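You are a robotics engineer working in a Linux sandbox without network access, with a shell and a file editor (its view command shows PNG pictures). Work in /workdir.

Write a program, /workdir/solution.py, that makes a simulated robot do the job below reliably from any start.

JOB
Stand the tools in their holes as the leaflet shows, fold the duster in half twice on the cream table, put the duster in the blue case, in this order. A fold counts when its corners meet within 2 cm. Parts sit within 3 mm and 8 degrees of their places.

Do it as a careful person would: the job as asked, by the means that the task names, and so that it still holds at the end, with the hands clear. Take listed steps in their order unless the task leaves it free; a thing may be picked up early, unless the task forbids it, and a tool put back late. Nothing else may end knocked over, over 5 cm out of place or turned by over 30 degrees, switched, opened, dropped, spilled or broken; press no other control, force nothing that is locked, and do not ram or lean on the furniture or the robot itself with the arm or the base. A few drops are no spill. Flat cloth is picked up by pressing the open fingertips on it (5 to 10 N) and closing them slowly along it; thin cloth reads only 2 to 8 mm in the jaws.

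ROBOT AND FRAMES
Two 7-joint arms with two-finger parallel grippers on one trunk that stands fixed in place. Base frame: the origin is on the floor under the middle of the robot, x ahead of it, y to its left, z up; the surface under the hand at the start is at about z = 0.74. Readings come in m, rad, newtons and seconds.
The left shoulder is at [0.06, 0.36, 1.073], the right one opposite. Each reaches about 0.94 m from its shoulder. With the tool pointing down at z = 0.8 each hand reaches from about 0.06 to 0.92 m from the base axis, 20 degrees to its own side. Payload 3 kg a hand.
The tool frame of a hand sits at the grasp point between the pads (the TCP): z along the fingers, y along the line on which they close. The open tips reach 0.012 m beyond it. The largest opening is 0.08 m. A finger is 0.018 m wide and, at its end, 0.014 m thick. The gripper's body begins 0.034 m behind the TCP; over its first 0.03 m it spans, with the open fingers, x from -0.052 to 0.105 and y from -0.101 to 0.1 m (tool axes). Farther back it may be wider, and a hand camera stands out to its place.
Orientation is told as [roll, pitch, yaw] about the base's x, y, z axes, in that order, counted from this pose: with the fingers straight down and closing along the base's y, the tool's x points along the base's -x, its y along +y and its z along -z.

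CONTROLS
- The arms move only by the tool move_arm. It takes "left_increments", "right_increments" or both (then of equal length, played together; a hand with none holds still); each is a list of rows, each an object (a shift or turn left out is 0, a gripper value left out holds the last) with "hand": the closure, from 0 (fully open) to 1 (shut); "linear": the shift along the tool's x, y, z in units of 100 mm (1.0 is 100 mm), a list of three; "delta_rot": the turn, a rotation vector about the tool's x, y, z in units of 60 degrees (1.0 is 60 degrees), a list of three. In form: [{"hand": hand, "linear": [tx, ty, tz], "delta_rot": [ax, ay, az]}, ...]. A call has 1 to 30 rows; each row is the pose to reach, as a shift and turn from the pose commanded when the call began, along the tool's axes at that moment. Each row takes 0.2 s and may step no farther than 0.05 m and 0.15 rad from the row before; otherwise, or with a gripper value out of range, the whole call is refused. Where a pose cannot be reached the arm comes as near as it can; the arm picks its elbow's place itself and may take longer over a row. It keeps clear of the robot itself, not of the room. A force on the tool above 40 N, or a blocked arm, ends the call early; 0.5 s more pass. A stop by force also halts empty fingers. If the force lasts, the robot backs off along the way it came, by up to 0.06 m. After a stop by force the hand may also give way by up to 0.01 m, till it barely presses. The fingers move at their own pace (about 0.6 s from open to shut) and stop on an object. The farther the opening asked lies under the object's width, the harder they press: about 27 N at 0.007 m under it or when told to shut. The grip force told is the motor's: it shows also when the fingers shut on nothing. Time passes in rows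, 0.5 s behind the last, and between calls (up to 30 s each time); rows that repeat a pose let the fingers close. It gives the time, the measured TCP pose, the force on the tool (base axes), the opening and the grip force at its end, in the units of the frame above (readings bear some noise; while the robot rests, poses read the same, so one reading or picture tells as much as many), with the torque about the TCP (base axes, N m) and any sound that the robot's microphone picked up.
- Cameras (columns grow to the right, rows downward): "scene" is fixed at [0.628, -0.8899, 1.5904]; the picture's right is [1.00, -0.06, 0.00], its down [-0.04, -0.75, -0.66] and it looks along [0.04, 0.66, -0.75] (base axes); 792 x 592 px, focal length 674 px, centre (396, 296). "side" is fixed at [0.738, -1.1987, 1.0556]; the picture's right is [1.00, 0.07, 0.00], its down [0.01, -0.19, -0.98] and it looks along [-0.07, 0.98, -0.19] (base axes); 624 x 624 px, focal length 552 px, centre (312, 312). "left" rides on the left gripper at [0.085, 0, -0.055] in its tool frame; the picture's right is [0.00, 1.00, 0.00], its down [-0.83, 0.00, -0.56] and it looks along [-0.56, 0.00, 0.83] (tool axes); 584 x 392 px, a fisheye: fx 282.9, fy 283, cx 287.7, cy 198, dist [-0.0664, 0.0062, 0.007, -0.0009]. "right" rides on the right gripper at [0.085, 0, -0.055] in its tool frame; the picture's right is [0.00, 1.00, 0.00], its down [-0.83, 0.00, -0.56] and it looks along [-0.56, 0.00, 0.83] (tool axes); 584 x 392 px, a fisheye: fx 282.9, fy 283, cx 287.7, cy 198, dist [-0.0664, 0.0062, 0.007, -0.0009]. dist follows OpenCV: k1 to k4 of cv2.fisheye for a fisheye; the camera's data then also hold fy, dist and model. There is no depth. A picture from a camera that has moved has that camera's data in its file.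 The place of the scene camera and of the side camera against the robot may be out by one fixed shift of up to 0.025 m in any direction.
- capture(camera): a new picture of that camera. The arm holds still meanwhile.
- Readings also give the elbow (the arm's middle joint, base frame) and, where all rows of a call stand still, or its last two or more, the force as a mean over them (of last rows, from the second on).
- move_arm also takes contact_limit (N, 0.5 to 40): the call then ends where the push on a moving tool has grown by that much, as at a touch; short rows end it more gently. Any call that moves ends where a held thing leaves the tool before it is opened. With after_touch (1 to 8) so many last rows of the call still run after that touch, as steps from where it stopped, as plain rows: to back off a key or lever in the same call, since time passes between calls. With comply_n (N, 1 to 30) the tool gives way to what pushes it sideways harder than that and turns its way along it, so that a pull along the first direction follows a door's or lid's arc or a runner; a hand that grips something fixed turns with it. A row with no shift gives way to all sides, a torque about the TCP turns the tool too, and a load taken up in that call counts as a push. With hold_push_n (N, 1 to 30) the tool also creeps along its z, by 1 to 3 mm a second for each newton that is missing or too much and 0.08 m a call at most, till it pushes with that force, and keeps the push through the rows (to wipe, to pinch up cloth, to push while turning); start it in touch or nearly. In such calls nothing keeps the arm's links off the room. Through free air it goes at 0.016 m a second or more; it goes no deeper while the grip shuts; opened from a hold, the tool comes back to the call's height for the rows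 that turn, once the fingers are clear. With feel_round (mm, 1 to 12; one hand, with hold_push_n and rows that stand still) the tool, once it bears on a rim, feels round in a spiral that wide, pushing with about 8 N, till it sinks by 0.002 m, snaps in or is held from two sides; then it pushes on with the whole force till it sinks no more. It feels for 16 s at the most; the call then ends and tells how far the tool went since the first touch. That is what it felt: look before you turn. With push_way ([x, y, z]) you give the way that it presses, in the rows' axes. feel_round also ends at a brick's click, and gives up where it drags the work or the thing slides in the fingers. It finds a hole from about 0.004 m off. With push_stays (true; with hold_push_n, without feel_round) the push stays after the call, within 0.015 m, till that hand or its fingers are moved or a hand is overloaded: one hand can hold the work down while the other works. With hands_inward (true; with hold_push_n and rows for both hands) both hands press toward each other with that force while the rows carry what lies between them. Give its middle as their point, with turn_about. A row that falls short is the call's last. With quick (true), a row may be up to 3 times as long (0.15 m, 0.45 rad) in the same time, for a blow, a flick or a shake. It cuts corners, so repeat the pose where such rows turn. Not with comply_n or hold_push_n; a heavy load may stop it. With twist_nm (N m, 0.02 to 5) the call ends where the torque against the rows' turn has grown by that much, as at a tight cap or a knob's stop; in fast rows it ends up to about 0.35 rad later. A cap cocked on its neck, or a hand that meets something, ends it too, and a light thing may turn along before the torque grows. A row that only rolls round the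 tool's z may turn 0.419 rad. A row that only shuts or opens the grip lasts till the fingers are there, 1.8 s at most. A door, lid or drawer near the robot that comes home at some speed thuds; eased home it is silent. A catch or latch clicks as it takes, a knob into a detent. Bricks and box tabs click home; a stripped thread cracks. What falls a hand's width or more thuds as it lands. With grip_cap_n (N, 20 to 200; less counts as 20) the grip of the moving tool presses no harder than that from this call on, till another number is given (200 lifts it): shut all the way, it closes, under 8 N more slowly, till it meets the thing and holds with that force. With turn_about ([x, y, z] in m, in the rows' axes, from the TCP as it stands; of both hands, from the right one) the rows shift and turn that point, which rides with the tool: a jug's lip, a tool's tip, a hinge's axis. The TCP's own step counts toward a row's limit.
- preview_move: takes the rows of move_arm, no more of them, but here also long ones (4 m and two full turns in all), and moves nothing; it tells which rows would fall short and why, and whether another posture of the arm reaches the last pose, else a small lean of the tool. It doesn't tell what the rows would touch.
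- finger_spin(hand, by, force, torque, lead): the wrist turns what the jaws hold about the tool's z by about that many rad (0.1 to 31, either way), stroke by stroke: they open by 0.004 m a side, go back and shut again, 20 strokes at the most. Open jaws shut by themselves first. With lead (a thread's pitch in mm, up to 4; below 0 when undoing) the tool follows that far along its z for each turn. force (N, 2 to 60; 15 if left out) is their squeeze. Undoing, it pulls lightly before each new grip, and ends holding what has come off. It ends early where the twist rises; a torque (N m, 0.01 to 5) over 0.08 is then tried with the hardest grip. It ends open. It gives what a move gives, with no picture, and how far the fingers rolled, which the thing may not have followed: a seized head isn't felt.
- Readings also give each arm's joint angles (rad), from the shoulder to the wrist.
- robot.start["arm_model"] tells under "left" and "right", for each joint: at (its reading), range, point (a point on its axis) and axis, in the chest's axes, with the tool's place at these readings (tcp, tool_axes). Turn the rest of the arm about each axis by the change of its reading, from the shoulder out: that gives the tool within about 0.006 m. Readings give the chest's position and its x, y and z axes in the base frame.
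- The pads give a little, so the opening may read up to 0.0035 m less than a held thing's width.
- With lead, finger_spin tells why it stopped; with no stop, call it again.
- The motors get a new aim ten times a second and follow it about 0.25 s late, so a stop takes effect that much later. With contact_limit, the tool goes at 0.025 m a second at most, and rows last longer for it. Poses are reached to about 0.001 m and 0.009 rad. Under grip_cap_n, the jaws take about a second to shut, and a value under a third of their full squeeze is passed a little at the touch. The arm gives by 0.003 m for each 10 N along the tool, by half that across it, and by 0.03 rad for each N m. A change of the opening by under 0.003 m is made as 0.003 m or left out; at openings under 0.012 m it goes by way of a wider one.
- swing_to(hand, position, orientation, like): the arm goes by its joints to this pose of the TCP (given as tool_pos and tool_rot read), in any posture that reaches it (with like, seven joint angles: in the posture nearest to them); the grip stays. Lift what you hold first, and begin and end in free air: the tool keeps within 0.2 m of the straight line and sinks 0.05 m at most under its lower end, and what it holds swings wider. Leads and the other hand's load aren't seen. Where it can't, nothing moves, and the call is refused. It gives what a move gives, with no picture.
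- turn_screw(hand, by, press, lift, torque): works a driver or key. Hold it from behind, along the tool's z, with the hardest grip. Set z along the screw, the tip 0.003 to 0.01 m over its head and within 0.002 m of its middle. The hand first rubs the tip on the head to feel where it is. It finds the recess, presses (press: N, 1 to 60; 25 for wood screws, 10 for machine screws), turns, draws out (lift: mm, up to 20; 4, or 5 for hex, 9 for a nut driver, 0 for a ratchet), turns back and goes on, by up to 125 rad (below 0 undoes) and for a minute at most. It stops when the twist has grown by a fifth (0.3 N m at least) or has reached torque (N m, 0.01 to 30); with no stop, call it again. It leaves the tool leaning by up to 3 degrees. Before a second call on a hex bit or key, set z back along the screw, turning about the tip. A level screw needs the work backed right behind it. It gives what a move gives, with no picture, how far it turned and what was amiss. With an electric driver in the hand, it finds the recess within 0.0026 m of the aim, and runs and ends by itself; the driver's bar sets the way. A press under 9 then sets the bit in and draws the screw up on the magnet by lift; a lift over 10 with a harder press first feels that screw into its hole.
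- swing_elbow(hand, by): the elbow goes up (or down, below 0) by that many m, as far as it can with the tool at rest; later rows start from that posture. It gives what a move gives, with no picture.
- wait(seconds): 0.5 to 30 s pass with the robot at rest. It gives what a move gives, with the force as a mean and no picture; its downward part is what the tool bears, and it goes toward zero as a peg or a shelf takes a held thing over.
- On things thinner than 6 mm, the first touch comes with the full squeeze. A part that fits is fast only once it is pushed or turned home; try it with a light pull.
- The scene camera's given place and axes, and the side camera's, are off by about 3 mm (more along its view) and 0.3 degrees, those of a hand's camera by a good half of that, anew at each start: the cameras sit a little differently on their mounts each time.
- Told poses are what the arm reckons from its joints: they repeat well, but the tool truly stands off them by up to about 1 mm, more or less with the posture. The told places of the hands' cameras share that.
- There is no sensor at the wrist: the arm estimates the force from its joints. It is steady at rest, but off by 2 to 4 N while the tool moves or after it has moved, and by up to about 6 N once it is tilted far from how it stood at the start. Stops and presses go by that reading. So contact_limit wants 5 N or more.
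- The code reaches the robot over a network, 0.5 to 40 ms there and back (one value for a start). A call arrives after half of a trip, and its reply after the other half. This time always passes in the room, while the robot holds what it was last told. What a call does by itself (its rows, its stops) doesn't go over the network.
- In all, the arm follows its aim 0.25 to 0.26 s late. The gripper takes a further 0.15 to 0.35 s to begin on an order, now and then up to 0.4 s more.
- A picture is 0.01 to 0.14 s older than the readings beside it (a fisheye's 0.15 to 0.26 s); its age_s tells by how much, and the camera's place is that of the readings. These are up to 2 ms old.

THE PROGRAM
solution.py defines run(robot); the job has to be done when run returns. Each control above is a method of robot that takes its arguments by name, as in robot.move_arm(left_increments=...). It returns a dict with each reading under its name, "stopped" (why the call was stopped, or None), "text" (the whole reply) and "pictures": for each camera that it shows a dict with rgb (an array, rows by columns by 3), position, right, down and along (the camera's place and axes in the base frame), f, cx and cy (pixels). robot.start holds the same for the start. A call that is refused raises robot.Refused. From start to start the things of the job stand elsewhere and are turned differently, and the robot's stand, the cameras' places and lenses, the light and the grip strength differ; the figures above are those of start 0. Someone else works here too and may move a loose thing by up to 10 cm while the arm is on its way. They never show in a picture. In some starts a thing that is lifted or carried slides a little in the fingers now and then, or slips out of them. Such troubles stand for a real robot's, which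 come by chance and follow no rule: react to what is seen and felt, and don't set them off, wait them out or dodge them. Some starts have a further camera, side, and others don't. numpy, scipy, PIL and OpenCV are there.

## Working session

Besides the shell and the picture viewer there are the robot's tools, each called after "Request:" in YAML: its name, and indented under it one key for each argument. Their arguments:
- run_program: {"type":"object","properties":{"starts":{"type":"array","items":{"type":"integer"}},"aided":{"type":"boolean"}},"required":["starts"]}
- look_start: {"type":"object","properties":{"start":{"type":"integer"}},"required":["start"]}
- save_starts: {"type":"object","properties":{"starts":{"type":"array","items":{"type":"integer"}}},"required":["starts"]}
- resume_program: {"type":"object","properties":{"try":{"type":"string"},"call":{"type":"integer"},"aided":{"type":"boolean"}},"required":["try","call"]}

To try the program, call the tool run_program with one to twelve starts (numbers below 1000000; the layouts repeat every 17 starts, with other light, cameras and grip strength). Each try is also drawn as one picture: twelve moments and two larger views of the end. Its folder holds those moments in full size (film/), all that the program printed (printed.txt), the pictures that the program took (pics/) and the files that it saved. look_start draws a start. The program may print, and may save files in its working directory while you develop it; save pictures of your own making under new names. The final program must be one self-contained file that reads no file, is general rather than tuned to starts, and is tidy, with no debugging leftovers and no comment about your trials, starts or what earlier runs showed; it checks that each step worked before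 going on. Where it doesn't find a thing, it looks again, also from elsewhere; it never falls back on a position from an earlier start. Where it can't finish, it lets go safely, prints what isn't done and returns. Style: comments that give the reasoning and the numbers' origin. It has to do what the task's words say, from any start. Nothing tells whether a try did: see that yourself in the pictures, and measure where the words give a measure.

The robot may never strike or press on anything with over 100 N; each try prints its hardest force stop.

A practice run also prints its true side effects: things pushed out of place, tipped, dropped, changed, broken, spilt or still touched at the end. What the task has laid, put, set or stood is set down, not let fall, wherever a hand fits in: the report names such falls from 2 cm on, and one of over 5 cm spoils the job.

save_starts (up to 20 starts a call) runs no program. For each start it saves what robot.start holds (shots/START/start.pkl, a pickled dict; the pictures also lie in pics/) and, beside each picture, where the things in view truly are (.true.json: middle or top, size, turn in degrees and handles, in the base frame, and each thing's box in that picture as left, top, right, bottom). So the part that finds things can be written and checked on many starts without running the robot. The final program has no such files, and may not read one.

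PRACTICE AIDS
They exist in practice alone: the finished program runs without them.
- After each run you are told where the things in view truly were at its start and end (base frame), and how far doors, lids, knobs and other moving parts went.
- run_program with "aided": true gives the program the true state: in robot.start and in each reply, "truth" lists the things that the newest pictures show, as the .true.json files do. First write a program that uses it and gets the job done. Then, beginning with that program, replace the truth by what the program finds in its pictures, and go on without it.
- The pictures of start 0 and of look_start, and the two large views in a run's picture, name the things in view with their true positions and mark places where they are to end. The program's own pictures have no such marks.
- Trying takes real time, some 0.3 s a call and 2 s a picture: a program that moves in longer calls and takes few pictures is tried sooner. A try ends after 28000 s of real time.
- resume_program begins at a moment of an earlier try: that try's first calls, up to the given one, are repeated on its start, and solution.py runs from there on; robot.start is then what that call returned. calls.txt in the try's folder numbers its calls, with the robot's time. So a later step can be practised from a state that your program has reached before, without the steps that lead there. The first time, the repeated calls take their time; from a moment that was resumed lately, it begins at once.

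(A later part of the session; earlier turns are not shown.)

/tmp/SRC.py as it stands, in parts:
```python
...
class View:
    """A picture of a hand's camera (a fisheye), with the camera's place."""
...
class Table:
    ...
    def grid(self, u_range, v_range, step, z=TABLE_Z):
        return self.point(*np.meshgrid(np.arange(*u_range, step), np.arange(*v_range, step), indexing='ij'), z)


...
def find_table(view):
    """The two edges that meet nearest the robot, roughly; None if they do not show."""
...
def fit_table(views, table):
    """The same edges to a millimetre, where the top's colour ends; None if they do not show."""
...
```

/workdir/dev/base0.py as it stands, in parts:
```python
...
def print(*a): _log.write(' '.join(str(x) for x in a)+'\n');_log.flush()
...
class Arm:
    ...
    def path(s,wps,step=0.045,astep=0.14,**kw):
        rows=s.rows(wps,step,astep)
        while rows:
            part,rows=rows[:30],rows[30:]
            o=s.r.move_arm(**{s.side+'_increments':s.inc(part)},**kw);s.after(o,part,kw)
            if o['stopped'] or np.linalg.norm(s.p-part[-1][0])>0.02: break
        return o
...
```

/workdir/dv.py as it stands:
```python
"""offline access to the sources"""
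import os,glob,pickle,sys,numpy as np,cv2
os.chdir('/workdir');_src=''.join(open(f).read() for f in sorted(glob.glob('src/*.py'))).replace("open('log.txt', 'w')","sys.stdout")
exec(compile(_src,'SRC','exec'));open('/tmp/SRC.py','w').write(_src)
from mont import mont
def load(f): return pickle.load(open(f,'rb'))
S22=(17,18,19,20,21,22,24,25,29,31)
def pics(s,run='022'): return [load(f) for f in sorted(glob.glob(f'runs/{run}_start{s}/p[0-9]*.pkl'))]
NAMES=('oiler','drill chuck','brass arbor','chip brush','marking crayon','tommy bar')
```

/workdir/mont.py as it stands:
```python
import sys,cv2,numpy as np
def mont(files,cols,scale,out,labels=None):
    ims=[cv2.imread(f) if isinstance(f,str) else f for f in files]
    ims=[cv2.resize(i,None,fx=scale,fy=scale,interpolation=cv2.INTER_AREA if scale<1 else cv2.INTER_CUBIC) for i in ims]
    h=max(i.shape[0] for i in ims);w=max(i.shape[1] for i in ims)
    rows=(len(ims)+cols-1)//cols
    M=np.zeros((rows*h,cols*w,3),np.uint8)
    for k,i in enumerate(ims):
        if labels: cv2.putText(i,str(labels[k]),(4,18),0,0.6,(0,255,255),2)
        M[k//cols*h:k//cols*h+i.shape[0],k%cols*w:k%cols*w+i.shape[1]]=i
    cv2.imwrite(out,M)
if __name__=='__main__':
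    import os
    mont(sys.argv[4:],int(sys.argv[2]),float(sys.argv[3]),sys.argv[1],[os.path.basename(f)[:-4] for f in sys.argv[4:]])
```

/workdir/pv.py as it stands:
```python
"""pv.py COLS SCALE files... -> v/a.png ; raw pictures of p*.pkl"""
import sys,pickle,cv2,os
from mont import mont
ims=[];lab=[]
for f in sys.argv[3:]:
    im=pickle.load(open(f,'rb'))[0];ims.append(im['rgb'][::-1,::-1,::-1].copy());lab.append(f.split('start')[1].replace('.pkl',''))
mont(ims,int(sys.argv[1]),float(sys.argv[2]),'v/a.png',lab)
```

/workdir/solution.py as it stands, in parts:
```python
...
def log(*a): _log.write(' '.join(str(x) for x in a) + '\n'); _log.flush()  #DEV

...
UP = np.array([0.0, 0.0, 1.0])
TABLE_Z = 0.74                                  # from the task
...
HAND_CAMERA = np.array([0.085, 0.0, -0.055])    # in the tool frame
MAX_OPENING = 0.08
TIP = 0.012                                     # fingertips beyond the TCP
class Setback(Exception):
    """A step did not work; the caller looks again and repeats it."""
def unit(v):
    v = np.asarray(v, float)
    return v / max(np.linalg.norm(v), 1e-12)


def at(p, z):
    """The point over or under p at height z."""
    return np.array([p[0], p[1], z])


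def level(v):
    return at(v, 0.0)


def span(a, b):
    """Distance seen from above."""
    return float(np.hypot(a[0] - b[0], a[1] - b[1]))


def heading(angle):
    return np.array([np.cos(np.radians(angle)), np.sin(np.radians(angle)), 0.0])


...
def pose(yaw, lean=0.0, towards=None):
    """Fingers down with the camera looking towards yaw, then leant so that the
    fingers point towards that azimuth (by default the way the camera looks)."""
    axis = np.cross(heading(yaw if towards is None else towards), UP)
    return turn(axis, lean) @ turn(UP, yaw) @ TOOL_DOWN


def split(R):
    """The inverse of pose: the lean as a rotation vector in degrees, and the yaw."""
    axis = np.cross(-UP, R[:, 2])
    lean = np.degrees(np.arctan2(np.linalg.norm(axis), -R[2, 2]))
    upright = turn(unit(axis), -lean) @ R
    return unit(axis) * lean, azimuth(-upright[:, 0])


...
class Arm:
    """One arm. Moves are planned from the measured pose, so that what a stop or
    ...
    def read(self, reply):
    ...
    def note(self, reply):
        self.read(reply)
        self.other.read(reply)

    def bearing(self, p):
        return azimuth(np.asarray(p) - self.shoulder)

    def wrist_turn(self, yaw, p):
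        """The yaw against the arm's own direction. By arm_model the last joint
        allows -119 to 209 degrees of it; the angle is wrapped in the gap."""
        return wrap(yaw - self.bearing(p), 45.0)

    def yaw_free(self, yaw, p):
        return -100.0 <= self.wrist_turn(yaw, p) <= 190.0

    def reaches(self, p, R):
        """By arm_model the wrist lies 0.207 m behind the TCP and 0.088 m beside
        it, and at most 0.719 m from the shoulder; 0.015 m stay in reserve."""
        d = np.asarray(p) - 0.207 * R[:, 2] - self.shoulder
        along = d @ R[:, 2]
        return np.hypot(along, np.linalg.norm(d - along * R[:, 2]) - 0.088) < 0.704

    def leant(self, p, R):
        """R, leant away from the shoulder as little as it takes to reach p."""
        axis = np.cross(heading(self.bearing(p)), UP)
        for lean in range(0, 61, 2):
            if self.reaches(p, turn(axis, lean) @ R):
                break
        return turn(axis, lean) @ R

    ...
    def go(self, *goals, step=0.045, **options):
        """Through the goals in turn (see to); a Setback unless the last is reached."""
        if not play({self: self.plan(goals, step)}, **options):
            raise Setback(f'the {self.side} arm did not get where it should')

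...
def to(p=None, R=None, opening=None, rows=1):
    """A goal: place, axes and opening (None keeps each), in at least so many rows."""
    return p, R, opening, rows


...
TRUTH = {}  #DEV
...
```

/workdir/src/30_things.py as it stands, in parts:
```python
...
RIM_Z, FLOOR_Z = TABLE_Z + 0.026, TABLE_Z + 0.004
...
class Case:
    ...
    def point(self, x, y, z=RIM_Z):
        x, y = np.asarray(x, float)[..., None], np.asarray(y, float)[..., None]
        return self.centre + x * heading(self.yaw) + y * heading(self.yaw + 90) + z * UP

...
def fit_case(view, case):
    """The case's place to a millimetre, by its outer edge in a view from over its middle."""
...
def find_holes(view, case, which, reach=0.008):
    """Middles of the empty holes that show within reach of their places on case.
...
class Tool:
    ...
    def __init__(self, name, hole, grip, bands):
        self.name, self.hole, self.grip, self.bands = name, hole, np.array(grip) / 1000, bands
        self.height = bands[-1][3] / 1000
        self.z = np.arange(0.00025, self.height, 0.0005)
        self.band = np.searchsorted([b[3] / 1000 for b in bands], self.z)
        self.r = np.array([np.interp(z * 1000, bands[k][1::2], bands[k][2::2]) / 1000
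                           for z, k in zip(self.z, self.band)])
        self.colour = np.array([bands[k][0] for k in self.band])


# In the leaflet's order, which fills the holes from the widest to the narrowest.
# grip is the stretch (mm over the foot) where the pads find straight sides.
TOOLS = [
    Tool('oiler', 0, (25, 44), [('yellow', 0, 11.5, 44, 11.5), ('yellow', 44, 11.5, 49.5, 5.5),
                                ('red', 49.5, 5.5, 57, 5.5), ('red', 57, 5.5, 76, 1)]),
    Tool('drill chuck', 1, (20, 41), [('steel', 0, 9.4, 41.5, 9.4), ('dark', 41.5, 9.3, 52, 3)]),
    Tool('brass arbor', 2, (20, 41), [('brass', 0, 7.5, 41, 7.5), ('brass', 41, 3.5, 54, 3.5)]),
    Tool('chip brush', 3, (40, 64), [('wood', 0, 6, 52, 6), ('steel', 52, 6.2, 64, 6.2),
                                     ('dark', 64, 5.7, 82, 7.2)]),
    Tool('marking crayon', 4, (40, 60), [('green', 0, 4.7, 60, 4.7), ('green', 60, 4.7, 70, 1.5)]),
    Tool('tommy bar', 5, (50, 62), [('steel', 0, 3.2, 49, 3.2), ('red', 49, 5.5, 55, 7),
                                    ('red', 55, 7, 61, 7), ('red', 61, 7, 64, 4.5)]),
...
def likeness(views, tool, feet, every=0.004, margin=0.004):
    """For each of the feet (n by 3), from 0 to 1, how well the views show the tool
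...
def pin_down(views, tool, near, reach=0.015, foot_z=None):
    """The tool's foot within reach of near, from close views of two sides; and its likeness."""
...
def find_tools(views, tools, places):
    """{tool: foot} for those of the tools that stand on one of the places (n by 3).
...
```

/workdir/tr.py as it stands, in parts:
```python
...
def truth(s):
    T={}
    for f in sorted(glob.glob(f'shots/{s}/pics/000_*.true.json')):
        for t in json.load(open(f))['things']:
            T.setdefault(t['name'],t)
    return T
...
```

```bash
cd /workdir
cat > src/40_bench.py <<'E'


# ----------------------------------------------------------------------------
# The workplace: both arms and what is known of the table and the case
# ----------------------------------------------------------------------------

TRAVEL_Z = 0.90     # with the TCP here, an empty hand clears the tallest tool (top at 0.83)


class Bench:
    def __init__(self, robot):
        self.robot = robot
        self.left, self.right = Arm(robot, 'left'), Arm(robot, 'right')
        self.left.other, self.right.other = self.right, self.left
        self.left.note(robot.start)
        self.mount = {'left': np.zeros(6), 'right': np.zeros(6)}
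        self.tint = {'left': None, 'right': None}
        self.table = self.case = None

    def view(self, arm):
        picture = arm.picture()
        view = View(picture, arm.width, self.mount[arm.side], self.tint[arm.side])
        self.tint[arm.side] = view.tint
        return view

    def travel(self, arm, p, R, opening=None, over=TRAVEL_Z):
        """Up, across and down, so that the hand passes over everything on the table."""
        z = max(over, min(arm.p[2], p[2]))
        goals = [to(at(arm.p, z))] if arm.p[2] < z - 0.01 else []
        goals += [to(at(p, z), R, opening)] if p[2] < z - 0.01 else []
        arm.go(*goals, to(p, R, opening))

    def look(self, camera, yaw, lean=-18.0):
        """A view with the right hand's camera at the given place. At a lean of -18 it
        looks nearly straight down, with the fingers out of the picture's middle."""
        arm, R = self.right, pose(yaw, lean)
        for _ in range(3):
            R = arm.leant(camera - R @ HAND_CAMERA, pose(yaw, lean))
        self.travel(arm, camera - R @ HAND_CAMERA, R, MAX_OPENING)
        return self.view(arm)

    def park_left(self):
        """In front of its own shoulder, out of the other arm's way and its pictures."""
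        arm = self.left
        arm.go(to(at(arm.p, max(arm.p[2], 1.0))), to(arm.shoulder + [0.36, -0.06, 0.06], pose(-10)))

    def survey(self):
        """Finds the table's corner from high over the space that both arms reach."""
        self.park_left()
        for camera in ([0.44, -0.22, 1.25], [0.50, -0.10, 1.20], [0.40, -0.34, 1.30]):
            self.tint['right'] = None
            view = self.look(np.array(camera), 45)
            rough = find_table(view)
            self.table = rough and fit_table([view], rough)
            if self.table:
                return view
        raise Setback('the table was not found')

    def find_case(self, view=None):
        """Looks for the case all over the table, then measures it from over its middle."""
        table = self.table
        for u, v in ((0.25, 0.10), (0.40, 0.05), (0.10, 0.05)):
            view = view or self.look(table.point(u, v, 1.2), table.yaw + 90)
            case, score = find_case(view, table.grid((-0.1, 0.8), (-0.1, 0.7), 0.004), np.arange(0, 360, 4))
            log('case', case.centre, case.yaw, score)  #DEV
            if score > 0.5 and self.measure_case(case):
                return
            view = None
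        raise Setback('the blue case was not found')

    def measure_case(self, case):
        yaw = self.right.bearing(case.centre) + 20
        case, contrast = fit_case(self.look(at(case.centre, 1.02), yaw), case)
        log('case fit', case.centre, '%.1f %.2f' % (case.yaw, contrast), TRUTH.get('blue case', {}).get('centre'), TRUTH.get('blue case', {}).get('yaw'))  #DEV
        if contrast > 0.55:
            self.case = case
        return contrast > 0.55

    def calibrate(self):
        """The holes leave 1 mm of play, less than the camera's mounting error; seen
        with the hand turned three ways they give that error."""
        arm, sightings = self.right, []
        middle = self.case.holes().mean(0)
        yaws = sorted((self.case.yaw + 90 * k for k in range(4)), key=lambda a: arm.wrist_turn(a, middle))
        for yaw in [a for a in yaws if arm.yaw_free(a, middle)][:3]:
            view = self.look(at(middle, 0.95), yaw)
            holes = find_holes(view, self.case, list(range(len(TOOLS))))
            if len(holes) >= 4:
                sightings.append((view, holes))
        if len(sightings) < 3:
            raise Setback('the holes of the case did not show')
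        self.mount['right'], self.case = calibrate(sightings, self.case)
E
cat > src/50_tools.py <<'E'


# ----------------------------------------------------------------------------
# Step 1: the tools
# ----------------------------------------------------------------------------

HOLE_FLOOR_Z = TABLE_Z + 0.006
JAW_PLAY = 0.006        # between each pad and a tool while the fingers pass it


def hand_clearance(p, R, opening, standing):
    """The least gap between the hand at (p, R) and standing tools, given as (tool, foot).
    The palm is the box from the task; the fingers spread outwards towards it."""
    gap = 1.0
    for tool, foot in standing:
        radius = tool.r[::-6]
        x, y, z = ((foot + tool.z[::-6, None] * UP - p) @ R).T
        rim = radius * abs(R[2, 0])     # by so much a leaning palm comes nearer to a top's edge
        palm = np.max([-0.052 - x - radius, x - 0.105 - radius, abs(y) - 0.101 - radius, z + 0.034 - rim], axis=0)
        outer = opening / 2 + 0.015 + 0.7 * np.clip(-z, 0, None)
        fingers = np.max([abs(x) - 0.011 - radius, abs(y) - outer - radius, z - TIP], axis=0)
        gap = min(gap, palm.min(), fingers.min())
    return gap


def plan_grip(arm, tool, foot, others, seat, seated):
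    """How to hold the tool so that the hand clears its neighbours both where it stands
    and at its hole: (TCP over the foot, lean, yaw there, yaw at the hole). The hand
    leans only about the line on which it closes, which leaves the tool upright."""
    opening = 2 * (tool.r.max() + JAW_PLAY)

    def best_yaw(foot, rise, lean, around, bonus):
        p, best = foot + rise * UP, (-1.0, None)
        for yaw in np.arange(0, 360, 10):
            if arm.yaw_free(yaw, p) and arm.reaches(p, pose(yaw, lean)):
                # 5 mm are room enough; beyond that an easy wrist counts for more.
                worth = min(hand_clearance(p, pose(yaw, lean), opening, around), 0.005) + bonus(yaw)
                worth -= 3e-6 * abs(arm.wrist_turn(yaw, p) - 30)
                best = max(best, (worth, yaw), key=lambda b: b[0])
        return best

    def hole_in_sight(yaw):
        """The camera, behind the hand, should not have a seated tool before the hole."""
        return -0.002 * any(unit(level(seat - other)) @ heading(yaw) > 0.75 for _, other in seated)

    best = (-0.5, None)
    for higher in (0.0, 0.003, 0.006):
        rise = tool.grip + higher
        for lean in (0, 10, -10, 20, -20, 30):
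            if tool.height - rise + 0.007 * np.tan(np.radians(abs(lean))) > 0.032 / np.cos(np.radians(lean)):
                continue    # its own top would meet the palm
            pick, pick_yaw = best_yaw(foot, rise, lean, others, lambda yaw: 0)
            place, place_yaw = best_yaw(seat, rise, lean, seated + others, hole_in_sight)
            worth = min(pick, 0.005) + min(place, 0.005) + 2 * min(pick, place, 0.002) - 0.4 * higher - 5e-5 * abs(lean)
            if pick_yaw is not None and place_yaw is not None and worth > best[0]:
                best = worth, (rise, lean, pick_yaw, place_yaw)
                dev = pick, place  #DEV
    if best[1] is None:
        raise Setback(f'the {tool.name} is out of reach')
    log('grip', tool.name, best[1], 'room %.4f %.4f' % dev)  #DEV
    return best[1]


class ToolStep:
    def __init__(self, bench):
        self.bench, self.arm = bench, bench.right
        self.waiting = {}       # {tool: foot} of the tools that are not yet in their holes
        self.done = []

    def seat(self, tool):
        return at(self.bench.case.holes()[tool.hole], HOLE_FLOOR_Z)

    def search(self, shift=0.0):
        """Finds the tools that are still to be moved, in views from three sides."""
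        bench, table = self.bench, self.bench.table
        views = [bench.look(table.point(u + shift, v + shift, z), table.yaw + yaw, lean) for u, v, z, yaw, lean in
                 ((-0.02, 0.31, 1.02, 0, -10), (0.14, 0.22, 1.05, 90, -15), (0.30, 0.29, 1.04, 180, -10))]
        bench.table = fit_table(views, table) or table
        places = table.grid((0.003, 0.42), (0.003, 0.65), 0.003).reshape(-1, 3)
        for tool in self.done:
            places = places[np.linalg.norm(level(self.seat(tool)) - places * [1, 1, 0], axis=1) > 0.018]
        self.waiting = find_tools(views, [t for t in TOOLS if t not in self.done], places)

    def close_view(self, p, yaw):
        """From over p, 25 mm above the tallest tool, so that p shows between the fingers."""
        p = at(p, 0.865)
        self.bench.travel(self.arm, p, self.arm.leant(p, pose(yaw)), MAX_OPENING, over=0.865)
        return self.bench.view(self.arm)

    def pick(self, tool):
        """Takes the tool; returns the TCP's height over its foot and the pose for the hole."""
        arm, near = self.arm, self.waiting[tool]
        others = [item for item in self.waiting.items() if item[0] is not tool]
        seated = [(t, self.seat(t)) for t in self.done]
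        yaw = plan_grip(arm, tool, near, others + seated, self.seat(tool), seated)[2]
        across = min((yaw - 90, yaw + 90), key=lambda a: abs(arm.wrist_turn(a, near) - 45))
        views = [self.close_view(near, across), self.close_view(near, yaw)]
        foot, alike = pin_down(views, tool, near)
        each = min(likeness([view], tool, foot[None], 0.002, 0.002)[0] for view in views)
        log('pin', tool.name, foot, '%.2f %.2f' % (alike, each), TRUTH.get(tool.name, {}).get('centre'))  #DEV
        if alike < 0.6 or each < 0.3:
            raise Setback(f'the {tool.name} is no longer where it was')
        rise, lean, yaw, place_yaw = plan_grip(arm, tool, foot, others + seated, self.seat(tool), seated)
        p, R = foot + rise * UP, pose(yaw, lean)
        arm.go(to(at(p, 0.875), R, 2 * (tool.r.max() + JAW_PLAY), 2))
        arm.go(to(at(p, foot[2] + tool.height + TIP + 0.012), R, rows=2))
        if not arm.attempt(to(p, R), step=0.005, contact_limit=7):
            raise Setback(f'the hand met something over the {tool.name}')
        arm.attempt(to(p, R), to(opening=0.0), to())
        log('grasp', arm.width, arm.p - p, arm.force)  #DEV
        if abs(arm.width + 0.001 - tool.held_width) > 0.0035:
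            raise Setback(f'the {tool.name} is not between the pads')
        rise = arm.p[2] - foot[2]
        del self.waiting[tool]
        arm.go(to(arm.p + 0.02 * UP, rows=3), to(at(arm.p, 0.84 + rise)), step=0.03)
        return rise, pose(place_yaw, lean)

    def holding(self, tool):
        return self.arm.width > tool.held_width / 3

    def sight_hole(self, tool, rise, R):
        """Hovers over the tool's hole and measures it afresh: the case may have been moved."""
        bench, arm = self.bench, self.arm
        hole = bench.case.holes()[tool.hole]
        bench.travel(arm, at(hole, 0.805 + rise), R, over=0.84 + rise)
        empty = [t.hole for t in TOOLS if t not in self.done]
        holes = find_holes(bench.view(arm), bench.case, empty)
        log('holes', {k: np.round((h - bench.case.holes()[k])[:2] * 1000, 1) for k, h in holes.items()})  #DEV
        if tool.hole not in holes or len(holes) < min(len(empty), 3) - 1:
            return None
        bench.case.centre += level(holes[tool.hole] - hole)
        return holes[tool.hole]

    def insert(self, tool, hole, rise, R):
        """Lowers the held tool into the hole, feeling for it if it lands on the rim."""
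        arm = self.arm
        seated_z = HOLE_FLOOR_Z + rise + 0.001
        arm.go(to(at(hole, RIM_Z + 0.012 + rise), R, rows=3))
        through = arm.attempt(to(at(hole, RIM_Z - 0.004 + rise), R, rows=8), to(at(hole, seated_z), R, rows=5), contact_limit=5)
        log('down', through, 'foot %.4f' % (arm.p[2] - rise), arm.force, arm.width, (arm.p - hole)[:2])  #DEV
        if arm.p[2] > seated_z + 0.009 and self.holding(tool):
            arm.attempt(to(rows=10), hold_push_n=6, feel_round=4, push_way=(arm.R.T @ -UP).tolist())
            log('feel', 'foot %.4f' % (arm.p[2] - rise), arm.force, arm.width, (arm.p - hole)[:2], arm.stopped)  #DEV
        return arm.p[2] < seated_z + 0.009

    def let_go(self, tool):
        arm = self.arm
        arm.attempt(to(opening=2 * (tool.r.max() + JAW_PLAY)), to(), to())
        arm.go(to(arm.p + 0.03 * UP, rows=3), to(at(arm.p, 0.875)))

    def is_seated(self, tool, views):
        foot, alike = pin_down(views, tool, self.seat(tool), 0.006, HOLE_FLOOR_Z)
        log('seated?', tool.name, np.round((foot - self.seat(tool))[:2] * 1000, 1), '%.2f' % alike, TRUTH.get(tool.name))  #DEV
        return alike > 0.6 and span(foot, self.seat(tool)) < 0.004

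    def move(self, tool):
        bench = self.bench
        rise, R = self.pick(tool)
        for _ in range(4):
            hole = self.sight_hole(tool, rise, R)
            if hole is not None and self.insert(tool, hole, rise, R):
                break
        self.let_go(tool)
        yaw = min((bench.case.yaw + 90, bench.case.yaw - 90), key=lambda a: abs(self.arm.wrist_turn(a, self.arm.p) - 45))
        if not self.is_seated(tool, [self.close_view(self.seat(tool), yaw)]):
            raise Setback(f'the {tool.name} does not stand in its hole')
        self.done.append(tool)

    def run(self):
        self.search()
        for tool in TOOLS:
            for attempt in range(4):
                try:
                    if tool not in self.waiting:
                        raise Setback(f'the {tool.name} was not found')
                    self.move(tool)
                    break
                except Setback as setback:
                    log('SETBACK %.0f' % self.arm.time, setback)  #DEV
                    self.let_go(tool)
                    self.search(0.02 * (attempt % 2))
E
python - <<'E'
s=open('src/30_things.py').read()
s=s.replace("self.name, self.hole, self.grip, self.bands = name, hole, np.array(grip) / 1000, bands","self.name, self.hole, self.grip = name, hole, grip / 1000")
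s=s.replace("""        self.colour = np.array([bands[k][0] for k in self.band])
""","""        self.colour = np.array([bands[k][0] for k in self.band])
        self.held_width = 2 * self.r[abs(self.z - self.grip + 0.003) < 0.009].max()
""").replace("self.band","band")
s=s.replace("# grip is the stretch (mm over the foot) where the pads find straight sides.","# grip is the TCP's height over the foot (mm) at which the pads lie on straight sides.")
for a,b in(("0, (25, 44),","0, 45,"),("1, (20, 41),","1, 39,"),("2, (20, 41),","2, 39,"),("3, (40, 64),","3, 56,"),("4, (40, 60),","4, 52,"),("5, (50, 62),","5, 57,")): s=s.replace(a,b)
open('src/30_things.py','w').write(s)
E
cat > dev/m1.py <<'E'

def run(robot):
    b=Bench(robot);v=b.survey();b.find_case(v);b.calibrate();ToolStep(b).run();log('END',b.right.time)
E
cat > build.sh <<'E'
#!/bin/bash
# build.sh [dev main]  -> solution.py (with #DEV lines)
cd /workdir; cat $(ls src/*.py | { [ -n "$1" ] && grep -v 90_ || cat; }) $1 > solution.py; python -c "import ast;ast.parse(open('solution.py').read())"
E
chmod +x build.sh; ./build.sh dev/m1.py; cat > /tmp/t.py <<'E'
import sys,time;sys.path.insert(0,'/workdir')
import dv;from dv import *;from tr import truth
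A=Arm(None,'right');L=[];dv.log=lambda *a:L.append(a)
for s in range(17):
    T=truth(s);c=Case(*T['blue case']['centre'][:2],T['blue case']['yaw']);F={t:at(T[t.name]['centre'],T[t.name]['foot_top_z'][0]) for t in TOOLS};sd=[];o=str(s);t0=time.time()
    for t in TOOLS:
        f=F.pop(t);seat=at(c.holes()[t.hole],.746);r=plan_grip(A,t,f,list(F.items())+sd,seat,sd);sd.append((t,seat));a,b=L[-1][3].split()[1:];o+=' | +%d %d° %.0f %.0f'%(round((r[0]-t.grip)*1e3),r[1],float(a)*1e3,float(b)*1e3)
    print(o,'%.0fs'%(time.time()-t0))
E
python /tmp/t.py
```

```text
0 | +0 0° 5 5 | +0 20° 4 5 | +0 0° 5 5 | +0 0° 5 5 | +0 10° 5 5 | +0 0° 5 5 2s
1 | +0 -10° 5 5 | +0 10° 5 4 | +0 0° 5 5 | +0 0° 5 5 | +0 10° 5 5 | +0 0° 5 5 2s
2 | +0 -20° 5 5 | +0 -20° 5 3 | +0 0° 5 4 | +0 0° 5 5 | +0 0° 5 4 | +0 0° 5 4 2s
3 | +0 10° 5 5 | +0 30° 5 5 | +0 0° 5 5 | +0 0° 5 5 | +0 10° 5 4 | +0 0° 5 5 2s
4 | +3 -10° 5 5 | +0 20° 5 5 | +0 10° 5 5 | +0 0° 5 5 | +0 10° 5 5 | +0 0° 5 5 2s
5 | +0 -20° 5 5 | +6 10° 5 5 | +3 0° 5 5 | +0 0° 5 5 | +0 10° 5 5 | +0 0° 5 5 1s
6 | +0 20° 5 5 | +0 20° 5 4 | +0 10° 5 4 | +0 0° 5 5 | +0 10° 5 4 | +0 0° 5 5 1s
7 | +0 0° 5 5 | +0 20° 5 5 | +0 10° 5 5 | +0 0° 5 5 | +0 10° 5 5 | +0 0° 5 5 1s
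8 | +0 0° 5 5 | +0 20° 5 5 | +0 10° 4 5 | +0 0° 5 5 | +0 10° 5 5 | +0 0° 5 5 1s
9 | +0 -20° 5 5 | +0 20° 5 5 | +0 10° 5 4 | +0 0° 5 5 | +0 10° 5 5 | +0 0° 5 5 1s
10 | +3 -10° 5 5 | +0 20° 5 5 | +0 20° 5 5 | +0 0° 5 5 | +0 10° 5 5 | +0 0° 5 5 1s
11 | +0 -10° 5 5 | +6 10° 5 5 | +3 10° 4 5 | +0 0° 5 5 | +0 10° 5 5 | +0 0° 5 5 1s
12 | +0 10° 5 5 | +0 20° 5 5 | +0 30° 5 5 | +0 0° 5 5 | +0 10° 5 5 | +0 0° 5 5 1s
13 | +0 0° 5 5 | +0 20° 5 5 | +0 0° 5 5 | +0 0° 5 5 | +0 10° 5 5 | +0 0° 5 5 1s
14 | +0 0° 4 5 | +6 0° 3 3 | +0 10° 5 5 | +0 0° 5 5 | +0 10° 5 5 | +0 0° 5 5 1s
15 | +0 10° 5 5 | +0 20° 5 5 | +0 10° 5 5 | +0 0° 5 5 | +0 10° 5 5 | +0 0° 5 5 2s
16 | +0 0° 5 5 | +0 20° 5 5 | +0 0° 5 5 | +0 0° 5 5 | +0 10° 5 5 | +0 0° 5 5 2s
```

```bash
cd /workdir; ls; cat build.sh; wc -l src/* dev/*
```

```text
build.sh
dev
dv.py
geo.py
ik.py
lay.py
looks.py
mont.py
pics
pv.py
runs
shots
show.sh
snaps.py
solution.py
src
start0
tr.py
v
zoom.py
#!/bin/bash
# build.sh [dev main]  -> solution.py (with #DEV lines)
cd /workdir; cat $(ls src/*.py | { [ -n "$1" ] && grep -v 90_ || cat; }) $1 > solution.py; python -c "import ast;ast.parse(open('solution.py').read())"
  243 src/10_motion.py
  109 src/20_view.py
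   70 src/25_table.py
  241 src/30_things.py
   92 src/40_bench.py
  181 src/50_tools.py
   93 dev/base0.py
   84 dev/base1.py
   21 dev/c1.py
   20 dev/e1.py
   23 dev/e2.py
   37 dev/e3.py
   28 dev/e4.py
   11 dev/e5.py
   18 dev/e6.py
    3 dev/m1.py
 1274 total
```

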